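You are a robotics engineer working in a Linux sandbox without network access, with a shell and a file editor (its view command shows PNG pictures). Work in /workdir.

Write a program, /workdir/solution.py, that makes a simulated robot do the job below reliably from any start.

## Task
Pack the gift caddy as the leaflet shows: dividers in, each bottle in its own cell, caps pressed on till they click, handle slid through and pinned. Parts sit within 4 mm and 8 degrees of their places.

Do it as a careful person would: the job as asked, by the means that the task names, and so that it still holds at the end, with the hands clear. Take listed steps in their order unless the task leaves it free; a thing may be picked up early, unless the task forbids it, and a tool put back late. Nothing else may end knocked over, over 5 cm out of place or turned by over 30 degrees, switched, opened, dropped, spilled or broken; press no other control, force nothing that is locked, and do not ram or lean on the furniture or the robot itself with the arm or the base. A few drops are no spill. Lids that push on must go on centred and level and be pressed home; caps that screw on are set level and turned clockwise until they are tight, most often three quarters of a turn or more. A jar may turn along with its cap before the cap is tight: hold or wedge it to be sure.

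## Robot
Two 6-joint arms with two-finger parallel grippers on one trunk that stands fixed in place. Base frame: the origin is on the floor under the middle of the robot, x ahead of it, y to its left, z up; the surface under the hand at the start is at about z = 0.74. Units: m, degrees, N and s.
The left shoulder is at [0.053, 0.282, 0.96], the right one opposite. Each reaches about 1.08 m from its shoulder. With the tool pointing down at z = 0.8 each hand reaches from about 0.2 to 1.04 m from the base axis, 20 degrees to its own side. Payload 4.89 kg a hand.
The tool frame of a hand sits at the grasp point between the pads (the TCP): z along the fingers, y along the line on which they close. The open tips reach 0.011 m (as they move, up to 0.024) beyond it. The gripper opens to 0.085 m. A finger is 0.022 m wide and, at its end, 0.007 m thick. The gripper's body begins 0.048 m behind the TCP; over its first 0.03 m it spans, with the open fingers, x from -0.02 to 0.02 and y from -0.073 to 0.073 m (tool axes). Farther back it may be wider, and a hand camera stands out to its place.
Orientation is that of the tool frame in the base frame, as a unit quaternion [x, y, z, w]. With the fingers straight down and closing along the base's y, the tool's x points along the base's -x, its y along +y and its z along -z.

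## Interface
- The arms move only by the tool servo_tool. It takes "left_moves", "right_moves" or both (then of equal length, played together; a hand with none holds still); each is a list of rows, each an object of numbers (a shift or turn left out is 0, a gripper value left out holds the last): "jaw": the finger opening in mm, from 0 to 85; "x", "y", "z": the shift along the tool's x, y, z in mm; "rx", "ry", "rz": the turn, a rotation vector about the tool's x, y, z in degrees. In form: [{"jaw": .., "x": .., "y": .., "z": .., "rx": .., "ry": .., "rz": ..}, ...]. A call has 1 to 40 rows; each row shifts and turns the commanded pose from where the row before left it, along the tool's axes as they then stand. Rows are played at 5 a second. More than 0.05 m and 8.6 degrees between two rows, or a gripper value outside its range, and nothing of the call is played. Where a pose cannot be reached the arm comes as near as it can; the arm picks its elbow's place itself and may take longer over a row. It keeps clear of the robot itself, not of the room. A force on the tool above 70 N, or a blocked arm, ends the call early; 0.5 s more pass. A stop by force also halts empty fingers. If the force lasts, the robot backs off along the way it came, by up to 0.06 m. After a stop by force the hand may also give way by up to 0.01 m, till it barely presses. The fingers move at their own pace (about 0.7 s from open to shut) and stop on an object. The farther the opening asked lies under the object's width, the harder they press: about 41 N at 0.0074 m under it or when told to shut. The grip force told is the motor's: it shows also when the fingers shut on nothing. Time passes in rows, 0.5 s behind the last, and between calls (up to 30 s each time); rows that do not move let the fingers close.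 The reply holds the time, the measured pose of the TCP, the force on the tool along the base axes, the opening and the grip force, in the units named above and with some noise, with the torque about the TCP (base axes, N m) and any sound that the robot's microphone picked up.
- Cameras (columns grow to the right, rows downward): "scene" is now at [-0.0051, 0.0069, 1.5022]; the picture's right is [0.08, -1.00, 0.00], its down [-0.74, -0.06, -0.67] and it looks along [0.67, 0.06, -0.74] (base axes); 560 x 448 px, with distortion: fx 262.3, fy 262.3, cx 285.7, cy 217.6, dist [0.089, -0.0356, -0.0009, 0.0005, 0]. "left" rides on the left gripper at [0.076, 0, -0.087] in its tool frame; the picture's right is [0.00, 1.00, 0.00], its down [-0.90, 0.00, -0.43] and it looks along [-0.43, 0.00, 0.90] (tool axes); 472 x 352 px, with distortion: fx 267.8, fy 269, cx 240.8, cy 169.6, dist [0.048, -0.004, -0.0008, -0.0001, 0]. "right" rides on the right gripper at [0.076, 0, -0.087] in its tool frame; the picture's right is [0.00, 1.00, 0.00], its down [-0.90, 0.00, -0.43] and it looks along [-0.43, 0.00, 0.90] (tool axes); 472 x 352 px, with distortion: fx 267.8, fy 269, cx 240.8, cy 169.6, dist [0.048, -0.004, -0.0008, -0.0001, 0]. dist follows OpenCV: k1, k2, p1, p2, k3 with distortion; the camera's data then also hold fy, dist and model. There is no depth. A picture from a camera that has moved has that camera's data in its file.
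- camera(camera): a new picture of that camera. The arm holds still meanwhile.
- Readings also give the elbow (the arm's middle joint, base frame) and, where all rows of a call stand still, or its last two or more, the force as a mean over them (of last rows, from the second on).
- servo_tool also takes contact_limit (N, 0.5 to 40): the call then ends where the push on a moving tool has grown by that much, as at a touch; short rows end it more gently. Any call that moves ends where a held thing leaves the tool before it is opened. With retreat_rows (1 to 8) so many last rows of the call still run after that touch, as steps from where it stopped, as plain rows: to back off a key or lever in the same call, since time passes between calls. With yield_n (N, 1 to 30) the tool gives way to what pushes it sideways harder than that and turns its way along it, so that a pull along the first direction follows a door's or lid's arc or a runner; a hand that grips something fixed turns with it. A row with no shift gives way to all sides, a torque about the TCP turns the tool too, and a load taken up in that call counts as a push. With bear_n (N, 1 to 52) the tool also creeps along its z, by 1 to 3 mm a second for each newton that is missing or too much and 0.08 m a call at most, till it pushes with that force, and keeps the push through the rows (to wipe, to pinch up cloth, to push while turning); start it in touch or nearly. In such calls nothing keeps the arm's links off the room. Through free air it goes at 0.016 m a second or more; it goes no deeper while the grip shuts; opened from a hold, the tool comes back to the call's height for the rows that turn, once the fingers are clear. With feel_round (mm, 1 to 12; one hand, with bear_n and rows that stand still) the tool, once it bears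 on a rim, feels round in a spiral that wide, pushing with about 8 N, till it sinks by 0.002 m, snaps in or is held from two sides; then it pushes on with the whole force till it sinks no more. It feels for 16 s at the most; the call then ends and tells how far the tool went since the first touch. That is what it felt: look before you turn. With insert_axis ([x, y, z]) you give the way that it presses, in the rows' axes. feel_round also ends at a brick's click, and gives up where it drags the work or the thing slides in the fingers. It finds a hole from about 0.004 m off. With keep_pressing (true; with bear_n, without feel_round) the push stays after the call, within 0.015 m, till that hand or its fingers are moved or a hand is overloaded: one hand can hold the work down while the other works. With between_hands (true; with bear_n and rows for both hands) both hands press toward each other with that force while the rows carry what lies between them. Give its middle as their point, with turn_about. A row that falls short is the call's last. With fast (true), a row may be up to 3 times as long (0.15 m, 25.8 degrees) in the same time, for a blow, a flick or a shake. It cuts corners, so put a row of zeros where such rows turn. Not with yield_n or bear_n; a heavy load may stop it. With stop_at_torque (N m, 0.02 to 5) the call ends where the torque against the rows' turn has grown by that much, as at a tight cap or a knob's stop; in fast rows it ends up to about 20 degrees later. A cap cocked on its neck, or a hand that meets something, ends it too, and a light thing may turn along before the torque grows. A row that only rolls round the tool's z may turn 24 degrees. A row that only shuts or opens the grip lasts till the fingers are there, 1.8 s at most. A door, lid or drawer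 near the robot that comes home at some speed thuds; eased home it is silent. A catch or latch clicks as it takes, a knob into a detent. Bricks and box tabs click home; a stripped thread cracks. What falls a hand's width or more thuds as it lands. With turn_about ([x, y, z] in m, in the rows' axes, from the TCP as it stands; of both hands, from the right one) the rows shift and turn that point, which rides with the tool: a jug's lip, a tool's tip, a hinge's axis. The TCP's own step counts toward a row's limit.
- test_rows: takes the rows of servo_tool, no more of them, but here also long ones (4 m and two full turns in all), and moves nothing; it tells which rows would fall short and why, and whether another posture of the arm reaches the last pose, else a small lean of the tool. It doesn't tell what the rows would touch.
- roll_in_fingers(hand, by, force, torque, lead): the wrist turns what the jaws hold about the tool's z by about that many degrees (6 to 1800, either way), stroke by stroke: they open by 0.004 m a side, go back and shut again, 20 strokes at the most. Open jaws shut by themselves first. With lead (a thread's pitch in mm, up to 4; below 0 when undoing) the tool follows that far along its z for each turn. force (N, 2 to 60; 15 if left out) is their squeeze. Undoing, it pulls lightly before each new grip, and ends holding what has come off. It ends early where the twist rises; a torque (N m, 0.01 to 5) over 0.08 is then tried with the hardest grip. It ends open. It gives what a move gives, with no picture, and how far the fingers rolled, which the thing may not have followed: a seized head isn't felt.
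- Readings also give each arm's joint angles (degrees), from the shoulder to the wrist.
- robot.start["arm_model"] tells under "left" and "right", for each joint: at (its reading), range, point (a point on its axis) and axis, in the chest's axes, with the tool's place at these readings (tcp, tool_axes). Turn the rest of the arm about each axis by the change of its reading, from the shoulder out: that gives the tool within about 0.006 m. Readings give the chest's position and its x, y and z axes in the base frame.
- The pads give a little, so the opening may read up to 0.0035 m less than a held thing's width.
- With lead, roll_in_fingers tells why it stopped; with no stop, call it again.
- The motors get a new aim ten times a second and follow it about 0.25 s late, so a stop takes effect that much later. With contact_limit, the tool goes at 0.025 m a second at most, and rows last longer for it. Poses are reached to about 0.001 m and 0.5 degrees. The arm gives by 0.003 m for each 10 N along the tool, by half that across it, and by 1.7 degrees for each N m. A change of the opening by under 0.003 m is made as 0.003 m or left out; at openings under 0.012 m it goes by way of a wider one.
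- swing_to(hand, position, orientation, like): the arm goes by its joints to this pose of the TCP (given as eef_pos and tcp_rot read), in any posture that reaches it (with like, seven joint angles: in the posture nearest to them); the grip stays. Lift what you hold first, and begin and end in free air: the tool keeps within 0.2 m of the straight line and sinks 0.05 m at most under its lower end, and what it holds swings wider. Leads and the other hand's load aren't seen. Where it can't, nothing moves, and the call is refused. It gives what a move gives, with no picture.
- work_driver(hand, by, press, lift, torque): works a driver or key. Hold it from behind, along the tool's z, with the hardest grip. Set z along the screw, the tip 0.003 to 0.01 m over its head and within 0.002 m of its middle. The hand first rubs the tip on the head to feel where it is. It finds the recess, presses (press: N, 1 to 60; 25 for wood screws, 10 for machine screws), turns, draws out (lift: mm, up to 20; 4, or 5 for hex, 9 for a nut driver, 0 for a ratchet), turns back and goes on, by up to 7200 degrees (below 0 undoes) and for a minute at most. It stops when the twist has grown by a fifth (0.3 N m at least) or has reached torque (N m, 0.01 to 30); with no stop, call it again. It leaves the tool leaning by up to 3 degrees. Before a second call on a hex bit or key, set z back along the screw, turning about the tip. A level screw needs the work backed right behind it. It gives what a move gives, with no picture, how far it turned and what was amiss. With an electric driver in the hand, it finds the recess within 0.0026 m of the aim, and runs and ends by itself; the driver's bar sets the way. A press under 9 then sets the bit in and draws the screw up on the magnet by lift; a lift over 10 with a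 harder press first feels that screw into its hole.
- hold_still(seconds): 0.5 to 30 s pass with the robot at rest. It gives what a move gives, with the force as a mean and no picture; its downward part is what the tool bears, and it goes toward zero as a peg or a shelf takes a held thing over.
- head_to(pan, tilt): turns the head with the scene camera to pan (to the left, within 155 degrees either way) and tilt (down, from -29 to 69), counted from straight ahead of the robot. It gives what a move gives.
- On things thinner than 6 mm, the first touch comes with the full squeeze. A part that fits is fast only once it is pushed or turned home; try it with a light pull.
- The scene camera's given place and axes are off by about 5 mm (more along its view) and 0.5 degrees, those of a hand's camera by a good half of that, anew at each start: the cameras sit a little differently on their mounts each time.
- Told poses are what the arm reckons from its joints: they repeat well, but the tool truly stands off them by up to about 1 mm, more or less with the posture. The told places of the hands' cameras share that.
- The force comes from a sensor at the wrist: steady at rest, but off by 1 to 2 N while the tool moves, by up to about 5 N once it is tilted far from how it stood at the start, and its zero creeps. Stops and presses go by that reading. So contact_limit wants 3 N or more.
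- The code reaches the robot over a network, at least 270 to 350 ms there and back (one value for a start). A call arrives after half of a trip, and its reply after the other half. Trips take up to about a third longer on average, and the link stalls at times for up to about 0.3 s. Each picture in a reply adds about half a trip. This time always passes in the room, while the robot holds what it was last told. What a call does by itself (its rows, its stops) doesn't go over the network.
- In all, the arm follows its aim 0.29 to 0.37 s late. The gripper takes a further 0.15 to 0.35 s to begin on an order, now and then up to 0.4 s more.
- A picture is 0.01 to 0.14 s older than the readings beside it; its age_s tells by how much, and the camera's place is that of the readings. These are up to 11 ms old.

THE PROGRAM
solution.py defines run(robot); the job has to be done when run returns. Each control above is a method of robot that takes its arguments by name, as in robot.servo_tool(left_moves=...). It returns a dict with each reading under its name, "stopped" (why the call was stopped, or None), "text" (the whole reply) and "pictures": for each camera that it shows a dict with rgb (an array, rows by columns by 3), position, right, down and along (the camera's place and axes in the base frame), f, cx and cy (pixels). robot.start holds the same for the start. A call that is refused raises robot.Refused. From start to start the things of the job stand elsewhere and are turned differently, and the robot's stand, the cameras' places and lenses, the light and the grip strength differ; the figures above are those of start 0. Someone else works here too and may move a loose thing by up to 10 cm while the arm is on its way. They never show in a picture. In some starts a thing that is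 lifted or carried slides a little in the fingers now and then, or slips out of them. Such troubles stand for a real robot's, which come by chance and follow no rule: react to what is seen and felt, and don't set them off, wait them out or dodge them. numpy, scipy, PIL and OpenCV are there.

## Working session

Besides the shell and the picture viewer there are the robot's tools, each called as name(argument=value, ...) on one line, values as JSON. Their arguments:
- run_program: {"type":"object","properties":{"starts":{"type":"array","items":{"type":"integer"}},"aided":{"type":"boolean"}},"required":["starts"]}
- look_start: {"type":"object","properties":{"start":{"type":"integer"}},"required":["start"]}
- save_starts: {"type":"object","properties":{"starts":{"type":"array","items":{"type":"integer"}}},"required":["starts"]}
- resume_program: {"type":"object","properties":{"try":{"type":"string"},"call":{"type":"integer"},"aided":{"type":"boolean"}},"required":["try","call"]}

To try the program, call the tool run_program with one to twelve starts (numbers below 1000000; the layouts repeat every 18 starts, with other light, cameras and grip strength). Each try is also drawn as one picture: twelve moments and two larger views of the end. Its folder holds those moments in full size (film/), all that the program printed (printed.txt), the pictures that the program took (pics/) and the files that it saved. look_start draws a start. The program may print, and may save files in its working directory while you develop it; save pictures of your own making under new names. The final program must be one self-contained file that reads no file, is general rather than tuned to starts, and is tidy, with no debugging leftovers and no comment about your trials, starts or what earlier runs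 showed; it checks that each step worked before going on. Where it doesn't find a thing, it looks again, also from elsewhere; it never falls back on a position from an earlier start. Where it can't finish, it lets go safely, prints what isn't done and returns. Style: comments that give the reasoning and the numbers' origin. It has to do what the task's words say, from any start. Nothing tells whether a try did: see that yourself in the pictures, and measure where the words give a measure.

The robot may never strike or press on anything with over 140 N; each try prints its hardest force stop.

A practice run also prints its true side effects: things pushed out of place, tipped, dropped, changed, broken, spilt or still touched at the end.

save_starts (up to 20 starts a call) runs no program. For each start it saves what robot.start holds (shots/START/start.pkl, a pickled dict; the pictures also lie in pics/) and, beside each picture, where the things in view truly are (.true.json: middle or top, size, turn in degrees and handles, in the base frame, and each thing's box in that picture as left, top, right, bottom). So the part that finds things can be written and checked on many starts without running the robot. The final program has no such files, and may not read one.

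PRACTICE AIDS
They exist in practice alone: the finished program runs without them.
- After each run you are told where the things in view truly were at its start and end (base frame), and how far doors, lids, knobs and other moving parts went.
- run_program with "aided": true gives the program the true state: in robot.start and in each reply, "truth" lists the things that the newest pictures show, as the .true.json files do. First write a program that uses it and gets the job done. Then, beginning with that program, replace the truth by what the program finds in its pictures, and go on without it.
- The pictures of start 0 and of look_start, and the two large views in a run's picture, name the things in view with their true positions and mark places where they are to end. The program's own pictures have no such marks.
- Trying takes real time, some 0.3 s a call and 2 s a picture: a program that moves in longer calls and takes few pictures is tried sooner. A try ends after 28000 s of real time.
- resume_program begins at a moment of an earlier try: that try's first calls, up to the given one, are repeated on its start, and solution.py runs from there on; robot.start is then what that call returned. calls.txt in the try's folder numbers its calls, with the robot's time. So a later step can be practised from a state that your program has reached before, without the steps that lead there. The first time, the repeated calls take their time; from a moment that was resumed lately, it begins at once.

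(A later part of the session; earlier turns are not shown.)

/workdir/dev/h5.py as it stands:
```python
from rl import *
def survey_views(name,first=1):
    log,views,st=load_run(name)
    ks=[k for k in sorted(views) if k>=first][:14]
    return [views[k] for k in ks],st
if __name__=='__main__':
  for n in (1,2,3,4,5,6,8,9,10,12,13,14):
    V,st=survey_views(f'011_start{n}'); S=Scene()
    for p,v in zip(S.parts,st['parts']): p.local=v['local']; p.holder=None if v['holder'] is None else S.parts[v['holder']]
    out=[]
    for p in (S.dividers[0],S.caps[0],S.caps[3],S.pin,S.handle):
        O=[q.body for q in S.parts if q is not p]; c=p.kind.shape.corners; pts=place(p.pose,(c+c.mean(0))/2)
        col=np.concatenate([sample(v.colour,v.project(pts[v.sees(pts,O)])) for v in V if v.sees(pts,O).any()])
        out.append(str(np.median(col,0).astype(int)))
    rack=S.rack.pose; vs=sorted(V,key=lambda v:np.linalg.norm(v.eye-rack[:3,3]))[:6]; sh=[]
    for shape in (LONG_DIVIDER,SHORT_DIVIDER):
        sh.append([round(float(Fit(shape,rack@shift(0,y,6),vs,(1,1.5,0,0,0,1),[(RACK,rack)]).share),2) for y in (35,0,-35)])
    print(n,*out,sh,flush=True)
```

```bash
cd /workdir && grep -v "travel" runs/020_start55/log.txt | cut -c1-170 | head -90
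```

```text
[340 0s] === step 18
[340 0s] plan handle 3.8 left
[342 812s]     fit1 handle 0.99/262 moved [0.4 0.4 0.  0.  0.  0.1] spread [0.1 0.1 0.  0.  0.  0.1]
[345 819s]   grasp [-0.2 -0.6 -1.   0.1  0.  -0.4] w 31.9 [-0.3  0.6  0.3]
[347 827s] lookout 0.43
[349 832s]     fit2 caddy 0.95/146 moved [ 3.2 -0.2 -0.5 -0.1  0.1  0. ] spread [3.5 0.3 1.3 0.3 0.4 0.2]
[350 832s]     fit3 caddy 0.95/367 moved [-3.8  0.1 -0.   0.  -0.1 -0. ] spread [0.1 0.3 0.2 0.1 0.1 0.1]
[350 832s]     fit4 handle 0.87/372 moved [ 0.5 -0.1  0.3 -0.   0.  -0. ] spread [0.2 0.1 0.2 0.1 0.1 0.1]
[350 832s]     fit5 handle 0.88/374 moved [ 0.5 -0.1  3.3 -0.   0.1 -0. ] spread [0.2 0.1 0.3 0.3 0.1 0.1]
[350 832s]     hold vs grip [-0.4 -0.1  0.6  0.   0.   0. ]
[350 832s]   off [-203.4   -0.7   35.6    0.1   -0.    -0.3]
[353 838s]     fit6 caddy 0.86/43 moved [-2.2 -0.2 -0.4  0.  -0.1 -0.5] spread [1.1 0.5 0.6 0.3 0.4 0.3]
[354 838s]     fit7 caddy 0.94/364 moved [-3.8  0.1  0.   0.  -0.1 -0. ] spread [0.1 0.3 0.2 0.1 0.1 0.1]
[354 838s]     fit8 handle 0.92/399 moved [ 0.1 -0.  -0.1 -0.   0.  -0. ] spread [0.2 0.1 0.2 0.1 0.1 0.1]
[354 838s]     fit9 handle 0.92/399 moved [ 0.  -0.   2.9 -0.   0.1 -0. ] spread [0.2 0.1 0.2 0.3 0.1 0.1]
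[354 838s]     hold vs grip [-0.5 -0.   0.6  0.   0.1  0. ]
[354 838s]   off [-182.7    0.2   -0.5    0.1    0.1   -0.3]
[354 838s] INJECTED (0.0, 1.8)
[356 850s]   end [-37.1  -0.1   1.2  -0.   -0.2   0.2] [-1.3  0.9 -1.2]
[357 852s]    stop left stopped in row 5 (left hand): the force on the tool changed by as much as w [-0.5  0.9 -1. ]
[357 852s]   end [-34.    0.4   1.    0.1  -0.2   0.2] [-0.5  0.9 -1. ]
[358 854s]    stop left stopped in row 3 (left hand): the force on the tool changed by as much as w [ 0.2  1.1 -0.9]
[358 854s]   end [-33.9   0.4   1.2   0.   -0.3   0.2] [ 0.2  1.1 -0.9]
[359 855s]   end [-37.1   0.2   0.2  -0.3   1.4  -0.2] [-2.2 -1.1 -1.7]
[360 857s]    stop left stopped in row 5 (left hand): the force on the tool changed by as much as w [-0.5  0.5 -0.5]
[360 857s]   end [-34.1   0.2  -0.1  -0.3   1.8  -0.3] [-0.5  0.5 -0.5]
[361 859s]    stop left stopped in row 3 (left hand): the force on the tool changed by as much as w [-0.4  0.9 -0.5]
[361 859s]   end [-33.9   0.2  -0.2  -0.2   1.7  -0.3] [-0.4  0.9 -0.5]
[362 860s]   end [-37.4   0.6   2.1   0.2  -1.4   0.2] [ 0.5  0.1 -0.9]
[363 862s]    stop left stopped in row 5 (left hand): the force on the tool changed by as much as w [ 0.1  1.  -0.8]
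[363 862s]   end [-33.7   0.6   1.7   0.2  -1.4   0.1] [ 0.1  1.  -0.8]
[364 864s]    stop left stopped in row 3 (left hand): the force on the tool changed by as much as w [ 0.5  0.8 -0.7]
[364 864s]   end [-33.7   0.6   1.7   0.2  -1.4   0.1] [ 0.5  0.8 -0.7]
[365 865s]   end [-37.7   1.5   0.9  -0.1   0.1   1.5] [-0.7 -0.2 -1. ]
[366 867s]    stop left stopped in row 5 (left hand): the force on the tool changed by as much as w [-0.2  1.4 -0.9]
[366 867s]   end [-33.8   1.6   0.8  -0.1   0.1   1.5] [-0.2  1.4 -0.9]
[367 869s]    stop left stopped in row 3 (left hand): the force on the tool changed by as much as w [ 0.2  0.9 -0.5]
[367 869s]   end [-33.7   1.6   1.1  -0.1  -0.    1.5] [ 0.2  0.9 -0.5]
[368 870s]   end [-37.6  -0.3   0.7   0.3   0.2  -1.4] [-0.9  0.4 -0.8]
[369 876s]    stop left stopped in row 21 (left hand): the force on the tool changed by as much as  [-0.2  1.7 -0.6]
[369 876s]   end [-3.6 -1.8  0.6 -0.2 -0.3 -1.6] [-0.2  1.7 -0.6]
[370 877s]    stop left stopped in row 3 (left hand): the force on the tool changed by as much as w [-0.7  1.  -0.1]
[370 877s]   end [-3.5 -1.8  0.4 -0.2 -0.1 -1.5] [-0.7  1.  -0.1]
[373 881s]     fit10 caddy 0.94/403 moved [-2.1 -1.6  0.2  0.2 -0.3 -2. ] spread [0.3 0.2 0.3 0.1 0.1 0.1]
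[374 881s]     fit11 caddy 0.97/308 moved [-1.4 -0.3 -0.1 -0.2  0.1  0. ] spread [0.2 0.3 0.2 0.2 0.1 0.1]
[374 881s]     fit12 handle 0.95/428 moved [-0.7  0.1 -0.2 -0.   0.  -0. ] spread [0.2 0.1 0.1 0.  0.  0. ]
[374 881s]     fit13 handle 0.96/428 moved [14.8  0.1 -0.2 -0.   0.  -0. ] spread [0.2 0.1 0.1 0.  0.  0. ]
[374 881s]   seated handle [-0.7  0.1 -0.2 -0.   0.  -0. ]
[374 881s] === step 19
[374 881s] plan pin 6.4 left
[377 892s]     fit14 pin 0.88/174 moved [-0.3  0.4  0.   0.   0.   1.6] spread [0.1 0.1 0.  0.  0.  0.3]
[380 898s]   grasp [ 0.5  0.   0.6 -0.   0.1  0.1] w 18.1 [ 1.  -0.9 -1.8]
[382 906s] lookout 0.37
[384 912s]     fit15 caddy 0.97/223 moved [-0.9 -0.7 -0.7 -0.1 -0.2  0.2] spread [1.6 0.2 0.6 0.1 0.2 0.1]
[385 912s]     fit16 caddy 0.93/447 moved [ 0.7 -0.9  1.2 -0.1  0.2  0. ] spread [0.4 0.4 0.4 0.2 0.1 0.1]
[385 912s]     fit17 handle 0.87/362 moved [ 0.6  0.3 -0.1  0.  -0.  -0. ] spread [0.3 0.1 0.1 0.  0.  0. ]
[385 912s]     fit18 pin 0.82/210 moved [ 0.3 -0.3 -1.1 -0.   0.  -0. ] spread [0.2 0.1 0.2 0.1 0.1 0.1]
[385 912s]     fit19 pin 0.80/207 moved [-2.9  0.1 -0.4  0.   1.6  0.1] spread [0.3 0.1 0.3 0.3 0.6 0.3]
[385 912s]     hold vs grip [-1.1  0.2  0.4 -0.  -0.   0. ]
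[385 912s]   off [-50.7   0.5   0.6  -0.1  -0.2  -0.1]
[388 918s]     fit20 caddy 0.96/145 moved [-0.9  0.4 -0.   0.1  0.   0.1] spread [1.1 0.2 0.5 0.1 0.2 0.1]
[389 918s]     fit21 caddy 0.93/438 moved [ 1.6 -1.2  1.3 -0.2  0.2 -0.1] spread [0.5 0.4 0.4 0.2 0.1 0.1]
[389 918s]     fit22 handle 0.86/305 moved [-0.3 -0.2 -0.2  0.  -0.  -0. ] spread [0.3 0.1 0.1 0.  0.  0. ]
[389 918s]     fit23 pin 0.79/201 moved [ 0.1  0.1 -0.8  0.   0.   0. ] spread [0.2 0.1 0.2 0.1 0.1 0.1]
[389 918s]     fit24 pin 0.80/202 moved [-2.9  0.1 -0.9  0.   0.2  0.1] spread [0.3 0.1 0.3 0.3 0.6 0.3]
[389 918s]     hold vs grip [-1.6  0.1  1.1 -0.  -0.   0. ]
[389 918s]   off [-27.6   0.2   0.4  -0.   -0.3  -0.4]
[390 925s]    stop left stopped in row 20 (left hand): the force on the tool changed by as much as  [-0.2  0.4  1.3]
[390 925s]   end [-0.5 -0.3  0.1  0.5  0.3  0.1] [-0.2  0.4  1.3]
[393 928s]     fit25 caddy 0.91/215 moved [ 1.4 -0.3  0.6 -0.1  0.1 -0.2] spread [1.5 0.3 0.6 0.1 0.2 0.1]
[394 928s]     fit26 caddy 0.93/424 moved [ 0.2 -0.9  0.6 -0.2  0.1  0.1] spread [0.5 0.4 0.4 0.2 0.1 0.1]
[394 928s]     fit27 pin 0.81/233 moved [ 0.3  0.2  0.5  0.  -0.   0. ] spread [0.2 0.1 0.3 0.  0.  0. ]
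[394 928s]     fit28 pin 0.81/231 moved [ 4.3  0.2  0.5  0.  -0.   0. ] spread [0.2 0.1 0.3 0.  0.  0. ]
[394 928s]   seated pin [ 0.3  0.2  0.5  0.  -0.   0. ]
[394 928s] === step 20
```

```bash
cd /workdir; cd dev; cat idt.py; (python3 idt.py 019_start51 019_start50 019_start53 019_start55 019_start57 019_start58 > /tmp/idt1.txt 2>&1 &) ; python3 idt.py 019_start59 019_start61 019_start64 019_start65 019_start66 019_start67 > /tmp/idt2.txt 2>&1; sleep 20; cut -c1-220 /tmp/idt1.txt /tmp/idt2.txt | head -120
```

```text
from h5 import *
import json,_all
L=[]; _all.note=lambda *a:L.append(' '.join(map(str,a)))
for n in sys.argv[1:]:
    V,st=survey_views(n); S=Scene(); t=time.time(); L.clear(); sv=Survey(V); S.identify(sv)
    old=Scene()
    for p,v in zip(old.parts,st['parts']): p.local=v['local']; p.holder=None if v['holder'] is None else old.parts[v['holder']]
    d=[max([min([np.linalg.norm((p.pose-q.pose)[:3,3]) for q in old.parts if q.kind is p.kind and q.pose is not None and (p.kind is not BOTTLE_KIND or q.name==p.name)] or [999]) for p in S.parts if p.pose is not None])]
    print(n,'missing',[p.name for p in S.missing()],'maxdiff',np.round(d,1),f'{time.time()-t:.0f}s',flush=True)
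    open(f'/tmp/idt_{n}.txt','w').write('\n'.join(L))
019_start51 missing [] maxdiff [999] 32s
019_start50 missing [] maxdiff [0.3] 33s
019_start53 missing [] maxdiff [0.6] 32s
019_start55 missing [] maxdiff [0.3] 28s
019_start57 missing [] maxdiff [0.7] 32s
019_start58 missing [] maxdiff [0.5] 33s
019_start59 missing [] maxdiff [0.4] 34s
019_start61 missing [] maxdiff [0.5] 33s
019_start64 missing [] maxdiff [0.2] 31s
019_start65 missing [] maxdiff [0.3] 32s
019_start66 missing [] maxdiff [0.3] 34s
019_start67 missing ['caddy'] maxdiff [57.2] 45s
```

```bash
cd /workdir && grep -v "fit[0-9]\|travel\|spot" runs/019_start65/log.txt | cut -c1-200 | grep -v "hold vs\|  off\|  end\|stop \|seated" | head -90
```

```text
[0 0s] === step 0
[22 27s] [[0.  0.  0.1 0.  0.8 0. ]
 [0.  0.6 0.4 0.  0.  0. ]
 [0.  0.  0.3 0.  0.  0.7]
 [0.  0.  0.3 0.5 0.  0. ]
 [0.  0.  0.9 0.  0.  0. ]
 [0.7 0.  0.1 0.  0.  0. ]]
[22 27s] survey: missing []
[22 27s] === step 1
[22 27s] relocate caddy [ 550. -210.] -90 left
[27 67s]   grasp [-0.2  0.1 -0.4 -0.2  0.5  0.1] w 9.9 [ 0.1 -0.5  0.4]
[31 79s]   down [ 0.8 -0.4 -0.9 -0.1 -0.1 -0. ] [-0.1 -0.3 -2.1]
[34 83s] === step 2
[34 83s] plan long divider 7.9 left
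[39 94s]   grasp [ 0.4  0.2 -0.5  0.1 -0.  -0.3] w 4.0 [-0.4  0.3  0.3]
[41 102s] lookout 0.37
[53 129s] === step 3
[53 129s] plan short divider 4.7 left
[59 148s]   grasp [-0.2 -0.3  0.2 -0.  -0.2 -0.1] w 4.0 [-1.5 -0.3  0.9]
[61 157s] lookout 0.66
[74 186s] === step 4
[74 186s] plan short divider 4.7 left
[80 206s]   grasp [-0.6 -0.4 -0.2 -0.2 -0.2 -0.2] w 4.0 [-2.6 -0.3  0.6]
[82 215s] lookout 0.42
[95 243s] === step 5
[95 243s] === step 6
[95 243s] plan blue bottle 8.9 right
[101 263s]   grasp [ 0.2 -0.4 -0.6  0.5  0.  -0.1] w 17.6 [0.2 0.3 0.2]
[111 287s] === step 7
[111 287s] plan green bottle 21.5 left
[117 302s]   grasp [-0.2 -0.1  0.2  0.3 -0.2  0.1] w 17.6 [ 0.4 -0.6  0. ]
[127 327s] === step 8
[127 327s] plan white bottle 8.9 right
[133 344s]   grasp [ 0.3  0.5  0.7 -0.2 -0.3  0.3] w 17.9 [0.8 0.5 0.5]
[143 368s] === step 9
[143 368s] plan purple bottle 8.9 right
[148 379s]   grasp [ 0.2  0.3  0.2 -0.1  0.3  0.2] w 17.9 [-0.1  0.3  0.6]
[158 404s] === step 10
[158 404s] plan red bottle 14.1 right
[163 416s]   grasp [ 0.1 -0.1  0.2  0.1  0.1 -0. ] w 17.9 [ 0.4 -0.2  0. ]
[164 419s] TROUBLE the red bottle slipped out of the fingers
[190 452s] [[0.  0.  0.2 0.  0.7 0. ]]
[190 452s] survey: missing []
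[190 452s] plan red bottle 14.1 right
[195 469s]   grasp [ 0.1 -0.4 -0.3 -0.1 -0.3 -0.5] w 17.9 [ 0.4 -0.2  0.1]
[205 494s] === step 11
[205 494s] plan yellow bottle 8.9 left
[211 510s]   grasp [-0.4  0.1 -0.7  0.1  0.1  0.2] w 17.9 [-0.3 -0.9  0.2]
[213 514s] TROUBLE the yellow bottle slipped out of the fingers
[239 546s] []
[239 546s] [[0.  0.  0.4 0.  0.  0.5]]
[239 546s] survey: missing []
[239 546s] plan yellow bottle 2.0 None
[239 546s] plan yellow bottle 2.0 None
[239 546s] TROUBLE no hand can take the yellow bottle where it is
[264 600s] survey: missing []
[264 600s] plan yellow bottle 2.0 None
[264 600s] plan yellow bottle 2.0 None
[264 600s] TROUBLE no hand can take the yellow bottle where it is
[289 638s] survey: missing []
[289 638s] plan yellow bottle 2.0 None
[289 638s] plan yellow bottle 2.0 None
[289 638s] TROUBLE no hand can take the yellow bottle where it is
[314 677s] survey: missing []
[314 677s] plan yellow bottle 2.0 None
[314 677s] plan yellow bottle 2.0 None
[314 677s] TROUBLE no hand can take the yellow bottle where it is
[339 715s] survey: missing []
[339 715s] plan yellow bottle 2.0 None
[339 715s] plan yellow bottle 2.0 None
[339 715s] TROUBLE no hand can take the yellow bottle where it is
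```

```bash
cd /workdir && grep -v "fit[0-9]\|travel" runs/019_start67/log.txt | cut -c1-200 | grep -v "hold vs\|  off\|  end\|stop \|seated\|grasp\|lookout\|press" | head -120; tail -8 /tmp/idt_019_start51.txt | cut -c1-300;  grep "\[\[" /tmp/idt_019_start*.txt | cut -c1-300
```

```text
[0 0s] === step 0
[22 26s]   spot caddy 0.66 0.62 1621 [799.1 220.3]
[22 26s]   spot caddy 0.34 0.26 666 [581.1 444. ]
[22 26s]   spot caddy 0.32 0.24 591 [580.9 501.4]
[22 26s]   spot caddy 0.32 0.25 682 [581.9 448.7]
[22 26s]   spot caddy 0.29 0.26 689 [760.1 221.6]
[22 26s]   spot caddy 0.29 0.24 540 [581.2 521.9]
[22 26s]   spot caddy 0.29 0.17 478 [611.4 416.4]
[22 26s]   spot caddy 0.27 0.44 717 [1085.7   61.4]
[22 26s]   spot caddy 0.27 0.37 663 [1050.4  381.3]
[22 26s]   spot caddy 0.26 0.42 732 [1054.3   84.9]
[22 26s]   spot caddy 0.25 0.22 438 [462.7 200.5]
[22 26s]   spot caddy 0.24 0.2 412 [463.2 185.8]
[22 26s]   spot caddy 0.24 0.15 363 [458.8 398.9]
[22 26s]   spot caddy 0.24 0.47 962 [1030.2  338.8]
[22 26s]   spot caddy 0.24 0.21 435 [462.4 254.1]
[22 26s]   spot caddy 0.24 0.22 448 [458.3 238. ]
[22 26s]   spot caddy 0.24 0.18 439 [463.3 355.1]
[22 26s]   spot caddy 0.24 0.16 372 [458.1 369.1]
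[22 26s]   spot caddy 0.24 0.18 429 [463.2 325.7]
[22 26s]   spot caddy 0.24 0.2 407 [463.8 145.7]
[22 26s]   spot caddy 0.24 0.21 464 [463.1 289.8]
[22 26s]   spot caddy 0.24 0.2 479 [463.3 304.4]
[22 26s]   spot caddy 0.23 0.19 397 [460.6 150.8]
[22 26s]   spot caddy 0.23 0.3 670 [ 459.8 -242.3]
[22 26s]   spot caddy 0.23 0.28 529 [460.1 -73.1]
[22 26s]   spot rack 0.96 0.65 664 [588.6 465.7]
[22 26s]   spot rack 0.78 0.43 383 [815.4 204.9]
[22 26s]   spot rack 0.5 0.53 481 [1060.4  108.3]
[22 26s]   spot rack 0.48 0.48 443 [1106.4   70.6]
[22 26s]   spot blue bottle 0.89 0.71 1022 [801.4  43.8]
[22 26s]   spot blue bottle 0.89 0.68 982 [642.   79.5]
[22 26s]   spot blue bottle 0.89 0.89 1475 [634.8   1.6]
[22 26s]   spot blue bottle 0.89 0.86 1341 [ 584.2 -181. ]
[22 26s]   spot blue bottle 0.81 0.72 1104 [880.   66.4]
[22 26s]   spot blue bottle 0.74 0.87 1382 [ 719.4 -237.1]
[22 26s]   spot blue bottle 0.4 0.2 294 [855.2 359.8]
[22 26s]   spot blue bottle 0.4 0.43 675 [778.1 282. ]
[22 26s]   spot blue bottle 0.39 0.46 720 [725.5 252.1]
[22 26s] [[0.  0.6 0.3 0.  0.  0. ]
 [0.  0.  0.5 0.3 0.  0. ]
 [0.7 0.  0.1 0.  0.  0. ]
 [0.  0.  0.2 0.  0.  0.8]
 [0.  0.  0.3 0.  0.6 0.1]
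 [0.  0.  1.  0.  0.  0. ]]
[22 26s]   spot handle 0.91 0.8 1273 [769.  392.8]
[22 26s]   spot handle 0.44 0.37 588 [784.  300.6]
[22 26s]   spot handle 0.43 0.46 710 [754.8 207.3]
[22 26s]   spot handle 0.43 0.39 553 [498.8 163.5]
[22 26s]   spot cap 1.0 0.92 696 [620.3 -92.9]
[22 26s]   spot cap 0.99 0.89 707 [792.4 -74.5]
[22 26s]   spot cap 0.99 0.62 512 [711.3  97.4]
[22 26s]   spot cap 0.98 0.9 682 [ 824.2 -123.7]
[22 26s]   spot cap 0.96 0.82 670 [730.6  43.4]
[22 26s]   spot cap 0.95 0.85 649 [ 892.4 -226.9]
[22 26s]   spot cap 0.6 0.36 260 [606.8 245. ]
[22 26s]   spot cap 0.53 0.48 360 [724.5 240.4]
[22 26s]   spot cap 0.39 0.3 199 [894.8  98.1]
[22 26s]   spot pin 0.93 0.69 744 [590.4 244.8]
[22 26s]   spot pin 0.72 0.35 384 [622.1 264.5]
[22 26s]   spot pin 0.71 0.38 413 [611.5 237. ]
[22 26s]   spot pin 0.69 0.39 431 [597.1 270.6]
[22 26s] survey: missing ['caddy']
[44 84s]   spot caddy 0.76 0.67 1906 [799.  220.6]
[44 84s]   spot caddy 0.36 0.34 884 [774.7 242.5]
[44 84s]   spot caddy 0.28 0.34 672 [1071.3   59.4]
[44 84s]   spot caddy 0.27 0.37 748 [1045.9  377.6]
[44 84s]   spot cap 0.99 0.55 451 [710.4  94.6]
[44 84s]   spot cap 0.38 0.06 9 [900.   92.2]
[44 84s]   spot cap 0.33 0.33 271 [495.4  67.9]
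[44 84s]   spot cap 0.32 0.0 0 [882. 624.]
[44 84s]   spot cap 0.31 0.25 182 [497.6 655.6]
[44 84s]   spot cap 0.31 0.18 142 [497.4 471.9]
[44 84s]   spot cap 0.3 0.37 295 [497.4 -21.6]
[44 84s]   spot cap 0.29 0.38 277 [ 497.8 -222. ]
[44 84s]   spot cap 0.29 0.37 290 [ 497.8 -265.3]
[44 84s]   spot cap 0.29 0.2 138 [498.4 329.8]
[44 84s]   spot cap 0.28 0.27 215 [ 497.5 -318.3]
[44 84s]   spot cap 0.28 0.3 241 [ 497.6 -338.9]
[44 84s]   spot cap 0.28 0.25 209 [494.5 564.2]
[44 84s]   spot cap 0.28 0.28 232 [ 497.7 -407.9]
[44 84s]   spot cap 0.28 0.29 231 [495.5 187.9]
[44 84s]   spot cap 0.28 0.23 190 [495.7 133.9]
[44 84s]   spot cap 0.28 0.17 126 [498.4 396.5]
[44 84s]   spot cap 0.28 0.25 185 [498.7 221.1]
[44 84s]   spot cap 0.28 0.23 188 [496.5 615.8]
[44 84s]   spot cap 0.28 0.24 200 [497.3 596.4]
[44 84s]   spot cap 0.28 0.21 98 [ 697.4 -457.2]
[44 84s]   spot cap 0.28 0.34 233 [ 497.1 -197.3]
[44 84s]   spot cap 0.28 0.34 236 [ 497.  -196.2]
[44 84s]   spot cap 0.28 0.34 234 [ 497.  -196.2]
[44 84s]   spot cap 0.28 0.32 213 [ 497.4 -188.7]
[44 84s] survey: missing ['cap']
[66 140s]   spot cap 0.99 0.55 451 [710.4  94.6]
[66 140s]   spot cap 0.33 0.33 271 [495.4  67.9]
[66 140s]   spot cap 0.31 0.15 117 [494.4 472.1]
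[66 140s]   spot cap 0.31 0.22 161 [497.3 655.4]
[66 140s]   spot cap 0.3 0.33 265 [496.9 -21. ]
[66 140s]   spot cap 0.29 0.24 201 [495.8 137.8]
[66 140s]   spot cap 0.29 0.35 245 [ 497.  -218.7]
[66 140s]   spot cap 0.29 0.34 249 [ 497.4 -265. ]
[66 140s]   spot cap 0.29 0.24 169 [501.6 333.5]
[66 140s]   spot cap 0.28 0.22 183 [498.2 563.9]
[66 140s]   spot cap 0.28 0.38 302 [ 497.9 -340.1]
[66 140s]   spot cap 0.28 0.37 288 [ 498.7 -311.1]
[66 140s]   spot cap 0.28 0.31 255 [495.7 186.5]
[66 140s]   spot cap 0.28 0.2 144 [499.3 401.8]
[66 140s]   spot cap 0.28 0.28 232 [ 497.8 -416.5]
[66 140s]   spot cap 0.28 0.25 185 [498.7 221.1]
[66 140s]   spot cap 0.28 0.2 146 [496.4 618.8]
[66 140s]   spot cap 0.28 0.21 171 [496.7 601.4]
[66 140s]   spot cap 0.28 0.36 250 [ 497.1 -195.9]
[66 140s]   spot cap 0.28 0.36 250 [ 497.1 -195.9]
[66 140s]   spot cap 0.28 0.36 250 [ 497.1 -195.9]
[66 140s]   spot cap 0.28 0.37 261 [ 497.2 -182.1]
[66 140s]   spot cap 0.28 0.4 270 [ 497.6 -183.4]
[66 140s]   spot cap 0.28 0.39 269 [ 497.4 -182.1]
[66 140s]   spot cap 0.28 0.37 262 [ 497.8 -176.7]
[66 140s] survey: missing ['cap']
[66 140s] === step 1
  spot cap 0.94 0.95 691 [565.58 -21.58]
  spot cap 0.71 0.35 236 [637.91 323.22]
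  spot cap 0.58 0.0 0 [ 480. -348.]
  spot cap 0.55 0.59 488 [944.84  89.89]
  spot pin 0.96 0.88 928 [654.92 325.5 ]
  spot pin 0.76 0.4 377 [635.67 308.34]
  spot pin 0.75 0.47 488 [618.19 327.04]
  spot pin 0.74 0.56 25 [ 488.99 -341.15]
/tmp/idt_019_start50.txt:[[0.0, 0.0, -0.49, 0.0, 0.86, 0.0], [0.0, 0.0, -0.07, 0.49, 0.0, 0.0], [0.0, 0.0, -0.32, 0.0, 0.0, 0.72], [0.0, 0.0, 0.4, 0.0, 0.0, 0.0], [0.0, 0.6, -0.31, 0.0, 0.0, 0.02], [0.64, 0.0, -0.23, 0.0, 0.0, 0.0]]
/tmp/idt_019_start51.txt:[[0.0, 0.77, -0.37, 0.0, 0.0, 0.0], [0.0, 0.0, -0.27, 0.62, 0.0, 0.0], [0.0, 0.0, -0.21, 0.01, 0.44, 0.0], [0.0, 0.0, -0.17, 0.0, 0.0, 0.49], [0.74, 0.0, -0.36, 0.0, 0.0, 0.0], [0.0, 0.0, 0.41, 0.0, 0.0, 0.0]]
/tmp/idt_019_start53.txt:[[0.0, 0.0, -0.4, 0.0, 0.0, 0.83], [0.0, 0.0, 0.41, 0.0, 0.0, 0.0], [0.0, 0.0, -0.5, 0.0, 0.89, 0.0], [0.0, 0.0, -0.16, 0.58, 0.0, 0.0], [0.0, 0.64, -0.28, 0.0, 0.0, 0.03], [0.57, 0.0, -0.17, 0.0, 0.0, 0.0]]
/tmp/idt_019_start55.txt:[[0.0, 0.0, -0.39, 0.0, 0.0, 0.67], [0.0, 0.0, -0.14, 0.52, 0.0, 0.0], [0.71, 0.0, -0.3, 0.0, 0.0, 0.0], [0.0, 0.0, 0.41, 0.0, 0.0, 0.0], [0.0, 0.0, -0.43, 0.0, 0.81, 0.0], [0.0, 0.49, -0.26, 0.0, 0.0, 0.03]]
/tmp/idt_019_start57.txt:[[0.0, 0.0, -0.22, 0.0, 0.54, 0.0], [0.0, 0.0, -0.31, 0.0, 0.0, 0.72], [0.0, 0.47, -0.34, 0.0, 0.0, 0.01], [0.0, 0.0, -0.03, 0.37, 0.01, 0.0], [0.67, 0.0, -0.26, 0.0, 0.0, 0.0], [0.0, 0.0, 0.42, 0.0, 0.0, 0.0]]
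/tmp/idt_019_start58.txt:[[0.0, 0.57, -0.29, 0.0, 0.0, 0.03], [0.0, 0.0, 0.39, 0.0, 0.0, 0.0], [0.0, 0.0, -0.5, 0.0, 0.78, 0.0], [0.0, 0.0, -0.3, 0.0, 0.0, 0.72], [0.01, 0.0, -0.12, 0.39, 0.0, 0.0], [0.55, 0.0, -0.18, 0.0, 0.0, 0.0]]
/tmp/idt_019_start59.txt:[[0.0, 0.0, -0.45, 0.0, 0.8, 0.0], [0.0, 0.0, -0.45, 0.0, 0.0, 0.86], [0.0, 0.65, -0.35, 0.0, 0.0, 0.02], [0.0, 0.0, 0.4, 0.0, 0.0, 0.0], [0.0, 0.0, -0.17, 0.51, 0.0, 0.0], [0.6, 0.0, -0.27, 0.0, 0.0, 0.0]]
/tmp/idt_019_start61.txt:[[0.0, 0.0, 0.36, 0.0, 0.0, 0.0], [0.0, 0.69, -0.37, 0.0, 0.0, 0.0], [0.0, 0.0, -0.26, 0.0, 0.0, 0.69], [0.0, 0.0, -0.52, 0.0, 0.93, 0.0], [0.65, 0.0, -0.35, 0.0, 0.0, 0.0], [0.0, 0.0, -0.21, 0.61, 0.0, 0.0]]
/tmp/idt_019_start64.txt:[[0.0, 0.0, -0.37, 0.0, 0.0, 0.71], [0.0, 0.0, -0.1, 0.47, 0.01, 0.0], [0.0, 0.0, -0.32, 0.0, 0.66, 0.0], [0.0, 0.64, -0.37, 0.0, 0.0, 0.02], [0.0, 0.0, 0.4, 0.0, 0.0, 0.0], [0.56, 0.0, -0.2, 0.0, 0.0, 0.0]]
/tmp/idt_019_start65.txt:[[0.0, 0.0, 0.35, 0.0, 0.0, 0.0], [0.0, 0.0, -0.55, 0.0, 0.83, 0.0], [0.0, 0.52, -0.22, 0.0, 0.0, 0.0], [0.0, 0.0, -0.4, 0.0, 0.0, 0.81], [0.82, 0.0, -0.41, 0.0, 0.0, 0.0], [0.0, 0.0, -0.22, 0.58, 0.0, 0.0]]
/tmp/idt_019_start66.txt:[[0.0, 0.0, -0.43, 0.0, 0.0, 0.85], [0.0, 0.0, -0.33, 0.0, 0.75, 0.0], [0.0, 0.0, 0.32, 0.0, 0.0, 0.0], [0.0, 0.65, -0.33, 0.0, 0.0, 0.0], [0.0, 0.0, -0.24, 0.52, 0.02, 0.0], [0.82, 0.0, -0.4, 0.0, 0.0, 0.0]]
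/tmp/idt_019_start67.txt:[[0.0, 0.68, -0.35, 0.0, 0.0, 0.02], [0.0, 0.0, -0.14, 0.35, 0.0, 0.01], [0.77, 0.0, -0.41, 0.0, 0.0, 0.0], [0.0, 0.0, -0.43, 0.0, 0.0, 0.86], [0.0, 0.0, -0.38, 0.0, 0.67, 0.11], [0.0, 0.0, 0.42, 0.0, 0.0, 0.01]]
```

```bash
cd /workdir && cat dev/pp.py; ls runs/019_start65 runs/019_start65/film; python3 dev/pp.py 019_start65 2 F0 F1 2>&1 | tail -3
```

```text
"""pp.py RUN cols item.. : tile pictures by call number (from log.pkl), fN = fit N, FN = film N"""
import sys,pickle,glob; from PIL import Image,ImageDraw
d=sys.argv[1]; cols=int(sys.argv[2]); ims=[]
log=pickle.load(open(f'/workdir/runs/{d}/log.pkl','rb')); base=log[0][1].get('base',0)
for a in sys.argv[3:]:
    if a[0]=='F': im=Image.open(sorted(glob.glob(f'/workdir/runs/{d}/film/*'))[int(a[1:])]).convert('RGB')
    elif a[0]=='f': im=Image.open(f'/workdir/runs/{d}/fits/{int(a[1:]):03d}.png')
    else:
        n,*c=a.split(':'); k=int(n)-base
        while log[k][0]!='camera': k+=1
        im=Image.fromarray(list(log[k][2]['pictures'].values())[0]['rgb'])
        if c:
            x0,y0,x1,y1=map(int,c[0].split(',')); im=im.crop((x0,y0,x1,y1)); s=352/im.height; im=im.resize((int(im.width*s),352),Image.BICUBIC)
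        ImageDraw.Draw(im).text((2,2),str(k+base),fill=(255,255,0))
    ims.append(im)
rows=[ims[i:i+cols] for i in range(0,len(ims),cols)]
W=Image.new('RGB',(max(sum(i.width+3 for i in r) for r in rows),sum(max(i.height for i in r)+3 for r in rows))); y=0
for r in rows:
    x=0
    for i in r: W.paste(i,(x,y)); x+=i.width+3
    y+=max(i.height for i in r)+3
W.save('/workdir/pics/a.png')
runs/019_start65:
calls.txt
film
film.png
fits
log.pkl
log.txt
pics
printed.txt
solution.py
state00_call0.pkl
state01_call22.pkl
state02_call34.pkl
state03_call53.pkl
state04_call74.pkl
state05_call95.pkl
state06_call95.pkl
state07_call111.pkl
state08_call127.pkl
state09_call143.pkl
state10_call158.pkl
state11_call205.pkl

runs/019_start65/film:
00_0s.png
01_23s.png
02_94s.png
03_125s.png
04_166s.png
05_240s.png
06_302s.png
07_420s.png
08_515s.png
09_609s.png
10_724s.png
11_725s.png
```

```bash
cd /workdir && cat src/30_camera.py; cat dev/h5.py
```

```text
# ---------------------------------------------------------------------------
# Pictures
# ---------------------------------------------------------------------------

TABLE_COLOUR = np.array([120.0, 142.0, 160.0])  # the table's blue under neutral light
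GAMMA = 2.2


def ramp(values, zero, one):
    return np.clip((values - zero) / (one - zero), 0.0, 1.0)


def sample(image, pixels):
    """Values of an image at these pixels, which may have any leading shape."""
    flat = pixels.reshape(-1, 2).astype(np.float32)
    padded = np.resize(flat, (-(-len(flat) // 1024), 1024, 2))
    values = cv2.remap(image, padded, None, cv2.INTER_LINEAR, borderMode=cv2.BORDER_REPLICATE)
    return values.reshape(-1, *image.shape[2:])[:len(flat)].reshape(pixels.shape[:-1] + image.shape[2:])


def told_pose(picture):
    pose = shift(*np.multiply(picture["position"], 1000.0))
    axes = np.transpose([picture["right"], picture["down"], picture["along"]])
    pose[:3, :3] = Rotation.from_matrix(axes).as_matrix()
    return pose


class View:
    """One picture, taken from `pose`.  `hands` lists the (shape, pose) of the hands."""

    def __init__(self, picture, pose, gains=(1.0, 1.0, 1.0), hands=()):
        self.rgb = picture["rgb"]
        self.colour = (self.rgb * np.array(gains)).astype(np.float32)
        self.light = (self.colour / 255.0) ** GAMMA
        self.pose = pose
        self.hands = list(hands)
        self.matrix = np.array([[picture["f"], 0.0, picture["cx"]],
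                                [0.0, picture.get("fy", picture["f"]), picture["cy"]],
                                [0.0, 0.0, 1.0]])
        self.dist = np.array(picture.get("dist", np.zeros(5)), float)

    @property
    def eye(self):
        return self.pose[:3, 3]

    def project(self, points):
        """Pixels of base-frame points; those behind the camera go far outside."""
        local = (np.asarray(points, float) - self.eye) @ self.pose[:3, :3]
        depth = np.maximum(local[..., 2], 1.0)
        x, y = local[..., 0] / depth, local[..., 1] / depth
        k1, k2, p1, p2, k3 = self.dist
        r2 = np.minimum(x * x + y * y, 2.0)
        gain = 1.0 + r2 * (k1 + r2 * (k2 + r2 * k3))
        u = x * gain + 2 * p1 * x * y + p2 * (r2 + 2 * x * x)
        v = y * gain + 2 * p2 * x * y + p1 * (r2 + 2 * y * y)
        pixels = np.stack([u, v], -1) * self.matrix[[0, 1], [0, 1]] + self.matrix[:2, 2]
        return np.where(local[..., 2:] > 1.0, np.clip(pixels, -2e3, 2e3), -2e3)

    def covers(self, pixels, border=3.0):
        size = np.array(self.rgb.shape[1::-1]) - 1.0
        return ((pixels > border) & (pixels < size - border)).all(-1)

    def sees(self, points, others=()):
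        """Which points are in the picture and not behind a hand or one of `others`."""
        seen = self.covers(self.project(points))
        for shape, pose in self.hands + list(others):
            back = inverse(pose)
            seen[seen] = ~shape.hides(place(back, self.eye), place(back, points[seen]), 1.0)
        return seen

    def table(self):
        """For each pixel, from 0 to 1, how much it looks like the table, lit or shaded."""
        logs = np.log((cv2.GaussianBlur(self.colour, (0, 0), 0.7) + 2.0) / TABLE_COLOUR)
        red, green, blue = np.moveaxis(logs, -1, 0)
        # The bare table stays within -0.1 and +0.15 of its mean blueness; white
        # paper lies at -0.29 and the vinegar's blue label beyond +0.8.
        return (ramp(blue - red, -0.21, -0.13) * ramp(blue - red, 0.55, 0.35)
                * ramp(np.abs(green - (red + blue) / 2), 0.14, 0.08)
                * ramp(green, -1.15, -0.85)).astype(np.float32)

    def clear(self):
        """1 for each pixel that no hand covers, else 0."""
        mask = np.ones(self.rgb.shape[:2], np.float32)
        for shape, pose in self.hands:
            for corners in shape.solids:
                pixels = self.project(place(pose, corners))
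                pixels = pixels[np.abs(pixels).max(1) < 2e3]
                if len(pixels) > 2 and self.covers(pixels, -60.0).any():
                    cv2.fillConvexPoly(mask, cv2.convexHull(np.rint(pixels).astype(np.int32)), 0.0)
        return cv2.erode(mask, np.ones((5, 5)))


def white_balance(views):
    """Gains for red, green and blue that give the table its known colour."""
    spots = np.array(box(range(550, 900, 10), range(-300, 500, 10), (TABLE,)))
    colours = []
    for view in views:
        pixels = view.project(spots)
        colours.append(sample(view.rgb, pixels[view.covers(pixels)]))
    colours = np.concatenate(colours).astype(float)
    colours = colours[colours.sum(1) > 200.0]
    # The table is the bluest thing that covers much of this patch.
    blueness = colours[:, 2] / (colours[:, 0] + 1.0)
    return TABLE_COLOUR / np.median(colours[blueness > 0.85 * np.percentile(blueness, 75)], axis=0)


class Outline:
    """The edges of a shape that a view should show, and the picture across them."""

    STEP = 0.25  # pixels between the samples across an edge

    def __init__(self, shape, pose, view, others, reach, moves):
        points, along, first, second = np.moveaxis(shape.edges, 1, 0)
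        eye = place(inverse(pose), view.eye)
        sight = unit(eye - points)
        facing = np.array([(first * sight).sum(1), (second * sight).sum(1)])
        rim = (facing.min(0) <= 0.0) & (facing.max(0) > 0.0)
        crease = (facing.min(0) > 0.1) & ((first * second).sum(1) < 0.6)
        keep = np.flatnonzero(rim | crease)
        keep = keep[~shape.hides(eye, points[keep] + 0.5 * sight[keep], -0.05)]
        keep = keep[view.sees(place(pose, points[keep]), others)]
        self.view, self.points, self.rim = view, points[keep], rim[keep]
        self.pixels = view.project(place(pose, self.points))
        tangent = unit(view.project(place(pose, self.points + 0.1 * along[keep])) - self.pixels)
        outward = view.project(place(pose, self.points + 0.1 * (first + second)[keep])) - self.pixels
        self.normal = tangent[:, ::-1] * (1.0, -1.0)
        self.normal *= np.where((self.normal * outward).sum(1) < 0.0, -1.0, 1.0)[:, None]
        # Pixels that each edge point goes outward with each of the small `moves`.
        self.slopes = np.transpose([self.moved(pose @ move) for move in moves])
        if len(keep):
            self._read(tangent, reach, shape.opacity)

    def moved(self, pose):
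        return ((self.view.project(place(pose, self.points)) - self.pixels) * self.normal).sum(1)

    def _read(self, tangent, reach, opacity):
        self.offsets = np.arange(-reach, reach + self.STEP / 2, self.STEP)
        across = self.pixels[:, None] + self.offsets[:, None] * self.normal[:, None]
        # The lens blurs light, not pixel values: in light an edge is steepest
        # at its true place, however soft the picture is.
        light = np.mean([sample(self.view.light, across + side * tangent[:, None])
                         for side in (-0.8, 0.0, 0.8)], axis=0)
        change = ndimage.gaussian_filter1d(light, 0.7 / self.STEP, axis=1, order=1, mode="nearest")
        self.contrast = np.linalg.norm(change, axis=2) / self.STEP
        levels = 255.0 * self.contrast / (GAMMA * (light.mean(2) + 0.003) ** (1.0 - 1.0 / GAMMA))
        # No part has the table's colour, so it can only lie outside a rim, or behind glass.
        inside = opacity * sample(self.view.table, across - 2.0 * self.normal[:, None])
        outside = opacity * sample(self.view.table, across + 2.0 * self.normal[:, None])
        fits = (1.0 - inside) * np.where(self.rim[:, None], 0.7 + 0.3 * outside, 0.7 * (1.0 - outside))
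        middle = self.contrast[:, 1:-1]
        peak = np.pad((middle > self.contrast[:, :-2]) & (middle >= self.contrast[:, 2:]), ((0, 0), (1, 1)))
        # Grain and wood figure change by up to 3 levels a pixel, edges by 8 and more.
        self.strength = peak * fits * ramp(levels, 2.0, 12.0)

    def nearest(self, expected, within):
        """Where the picture's best edge near `expected` lies, and how sure it is."""
        score = self.strength * np.exp(-0.5 * ((self.offsets - expected[:, None]) / within) ** 2)
        rows, best = np.arange(len(score)), np.clip(score.argmax(1), 1, len(self.offsets) - 2)
        a, b, c = (self.contrast[rows, best + k] for k in (-1, 0, 1))
        vertex = np.clip(0.5 * (a - c) / np.minimum(a - 2.0 * b + c, -1e-6), -0.5, 0.5)
        return self.offsets[best] + vertex * self.STEP, self.strength[rows, best]


class Fit:
    """A shape laid onto its edges in one or more views.

    `slack` tells how far it may be shifted along and turned about each of its own
    axes, or those of `frame` (0: not at all).  `share` is the part of the expected
    edges that were found, `count` their number, `spread` the doubt that remains.
    """

    def __init__(self, shape, pose, views, slack, others=(), frame=None):
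        frame = np.eye(4) if frame is None else inverse(pose) @ frame
        back = inverse(frame)
        self.pose, self.share, self.count = pose, 0.0, 0
        self.slack = np.array(slack, float)
        self.spread = self.slack.copy()
        moves = [frame @ nudge(step) @ back for step in 0.001 * np.diag(self.slack)]
        for searching in (True, False, False):
            outlines = [Outline(shape, self.pose, view, others, 40.0 if searching else 5.0, moves)
                        for view in views]
            self.outlines = [outline for outline in outlines if len(outline.points)]
            self.expected = sum(len(outline.points) for outline in self.outlines)
            if self.expected < 12:
                self.share, self.count = 0.0, 0
                return
            for outline in self.outlines:
                outline.slopes *= 1000.0
            slopes = np.concatenate([outline.slopes for outline in self.outlines])
            gone = back @ inverse(pose) @ self.pose @ frame
            step = self._search(slopes) if searching else self._refine(slopes, gone)
            self.pose = self.pose @ frame @ nudge(step * self.slack) @ back

    def _search(self, slopes):
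        """Try poses all over the slack, then ever closer round the best one."""
        strength = np.concatenate([outline.strength for outline in self.outlines])
        some = np.linspace(0, len(slopes) - 1, min(len(slopes), 400)).astype(int)
        slopes, strength = slopes[some], strength[some]
        free = np.count_nonzero(self.slack)
        trials = np.random.default_rng(0).uniform(-1.0, 1.0, (2500, 6)) * (self.slack > 0)
        best, span, middle = np.zeros(6), 1.0, strength.shape[1] // 2
        for _ in range(4):
            pitch = span * np.sqrt((slopes ** 2).sum(1).mean()) / len(trials) ** (1.0 / free)
            width = max(0.7, pitch) / Outline.STEP
            soft = ndimage.gaussian_filter1d(strength, width, axis=1, mode="constant") * width * 2.5
            steps = np.clip(np.r_[[best], best + span * trials], -1.0, 1.0)
            columns = np.clip(np.rint(steps @ slopes.T / Outline.STEP).astype(int) + middle, 0, 2 * middle)
            best = steps[np.minimum(soft, 1.0)[np.arange(len(some)), columns].sum(1).argmax()]
            span *= 0.45
        return best

    def _refine(self, slopes, gone):
        """Least squares on the nearest edges; stray ones lose their weight."""
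        # Glare makes a thing look up to 0.4 pixels thicker or thinner all round.
        # Each view gets an unknown for that, or it would be read as distance.
        slopes = np.c_[slopes, block_diag(*[0.4 * outline.rim[:, None] for outline in self.outlines])]
        step, prior = np.zeros((2, slopes.shape[1]))
        prior[:6] = np.r_[gone[:3, 3], rotvec(gone)] / np.maximum(self.slack, 1e-9) * (self.slack > 0)
        ends = np.cumsum([len(outline.points) for outline in self.outlines])
        for within in (1.5, 1.0, 0.7, 0.7):
            found, sure = np.concatenate([outline.nearest(expected, within) for outline, expected
                                          in zip(self.outlines, np.split(slopes @ step, ends))], axis=1)
            miss = found - slopes @ step
            weight = sure * np.maximum(1.0 - (miss / (2.0 * within)) ** 2, 0.0) ** 2
            # What the picture leaves open stays near the first guess.
            normal = slopes.T @ (weight[:, None] * slopes) + np.eye(len(step))
            step = np.linalg.solve(normal, slopes.T @ (weight * found) - prior)
        self.hits = (np.abs(found - slopes @ step) < 1.0) & (sure > 0.1)
        self.share, self.count = self.hits.mean(), int(self.hits.sum())
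        self.spread = np.sqrt(np.diag(np.linalg.inv(normal)))[:6] * self.slack
        return step[:6]


def find_mount(pictures, told):
    """Where a hand camera truly sits in its tool frame, from pictures with the jaws open.

    The told place is some millimetres off.  The fingers are the one thing that
    stands still in these pictures, so their mean shows them on a smooth ground.
    """
    edges = []
    for side in (-1, 1):
        for a, b in (((-10.75, 42.55, -23), (-10.75, 42.55, 5)),    # the rubber's far edge
                     ((-7, 42.55, 11), (6.5, 42.55, 11)),           # its tip
                     ((11, 44.3, -25), (11, 44.3, 5)),              # between rubber and grey plate
                     ((11, 49.3, -25), (11, 49.3, -4)),             # the plate's back
                     ((11, 44.8, -26.2), (11, 48.6, -26.2))):       # and its root
            a, b = np.multiply((a, b), (1, side, 1))
            edges += [(point, unit(b - a), (0.6, 0, -0.8), (-0.6, 0, 0.8))
                      for point in np.linspace(a, b, int(np.linalg.norm(b - a)) + 2)]
    marks = Shape()
    marks.edges = np.array(edges)
    view = View(dict(pictures[0], rgb=np.mean([picture["rgb"] for picture in pictures], axis=0)), told)
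    view.table = np.zeros(view.rgb.shape[:2], np.float32)
    fit = Fit(marks, np.eye(4), [view], (11, 11, 14, 1.5, 1.5, 1.5))
    if fit.share < 0.8:
        raise Failed("a hand camera does not see its own fingers")
    return inverse(fit.pose) @ told

from rl import *
def survey_views(name,first=1):
    log,views,st=load_run(name)
    ks=[k for k in sorted(views) if k>=first][:14]
    return [views[k] for k in ks],st
if __name__=='__main__':
  for n in (1,2,3,4,5,6,8,9,10,12,13,14):
    V,st=survey_views(f'011_start{n}'); S=Scene()
    for p,v in zip(S.parts,st['parts']): p.local=v['local']; p.holder=None if v['holder'] is None else S.parts[v['holder']]
    out=[]
    for p in (S.dividers[0],S.caps[0],S.caps[3],S.pin,S.handle):
        O=[q.body for q in S.parts if q is not p]; c=p.kind.shape.corners; pts=place(p.pose,(c+c.mean(0))/2)
        col=np.concatenate([sample(v.colour,v.project(pts[v.sees(pts,O)])) for v in V if v.sees(pts,O).any()])
        out.append(str(np.median(col,0).astype(int)))
    rack=S.rack.pose; vs=sorted(V,key=lambda v:np.linalg.norm(v.eye-rack[:3,3]))[:6]; sh=[]
    for shape in (LONG_DIVIDER,SHORT_DIVIDER):
        sh.append([round(float(Fit(shape,rack@shift(0,y,6),vs,(1,1.5,0,0,0,1),[(RACK,rack)]).share),2) for y in (35,0,-35)])
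    print(n,*out,sh,flush=True)
```

```bash
cd /workdir && grep -n "spot cap 0.99 0.55\|spot caddy 0.66" -B1 runs/019_start67/log.txt | cut -c1-150; grep -n "TROUBLE\|=== step\|survey" runs/019_start67/log.txt | cut -c1-100
```

```text
3-[22 26s]     fit2 caddy 0.62/1621 moved [ 0.2 -1.7  0.   0.   0.  -0.2] spread [0.1 0.1 0.  0.  0.  0.1]
4:[22 26s]   spot caddy 0.66 0.62 1621 [799.1 220.3]
--
199-[44 84s]     fit132 cap 0.55/451 moved [-0.6 -1.4  0.   0.   0.   0. ] spread [0.1 0.1 0.  0.  0.  0. ]
200:[44 84s]   spot cap 0.99 0.55 451 [710.4  94.6]
--
265-[66 140s]     fit172 cap 0.55/451 moved [-0.6 -1.4  0.   0.   0.   0. ] spread [0.1 0.1 0.  0.  0.  0. ]
266:[66 140s]   spot cap 0.99 0.55 451 [710.4  94.6]
1:[0 0s] === step 0
171:[22 26s] survey: missing ['caddy']
249:[44 84s] survey: missing ['cap']
315:[66 140s] survey: missing ['cap']
316:[66 140s] === step 1
339:[90 216s] === step 2
366:[109 258s] === step 3
394:[130 308s] === step 4
422:[151 360s] === step 5
423:[151 360s] === step 6
445:[167 400s] === step 7
466:[182 436s] === step 8
487:[197 470s] === step 9
508:[212 506s] === step 10
529:[227 546s] === step 11
550:[242 582s] === step 12
576:[265 632s] === step 13
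599:[286 679s] === step 14
624:[308 732s] === step 15
649:[331 781s] === step 16
674:[354 830s] === step 17
675:[354 830s] TROUBLE the cap is not to be seen
691:[380 863s] survey: missing []
717:[403 921s] === step 18
746:[424 976s] === step 19
775:[444 1024s] === step 20
```

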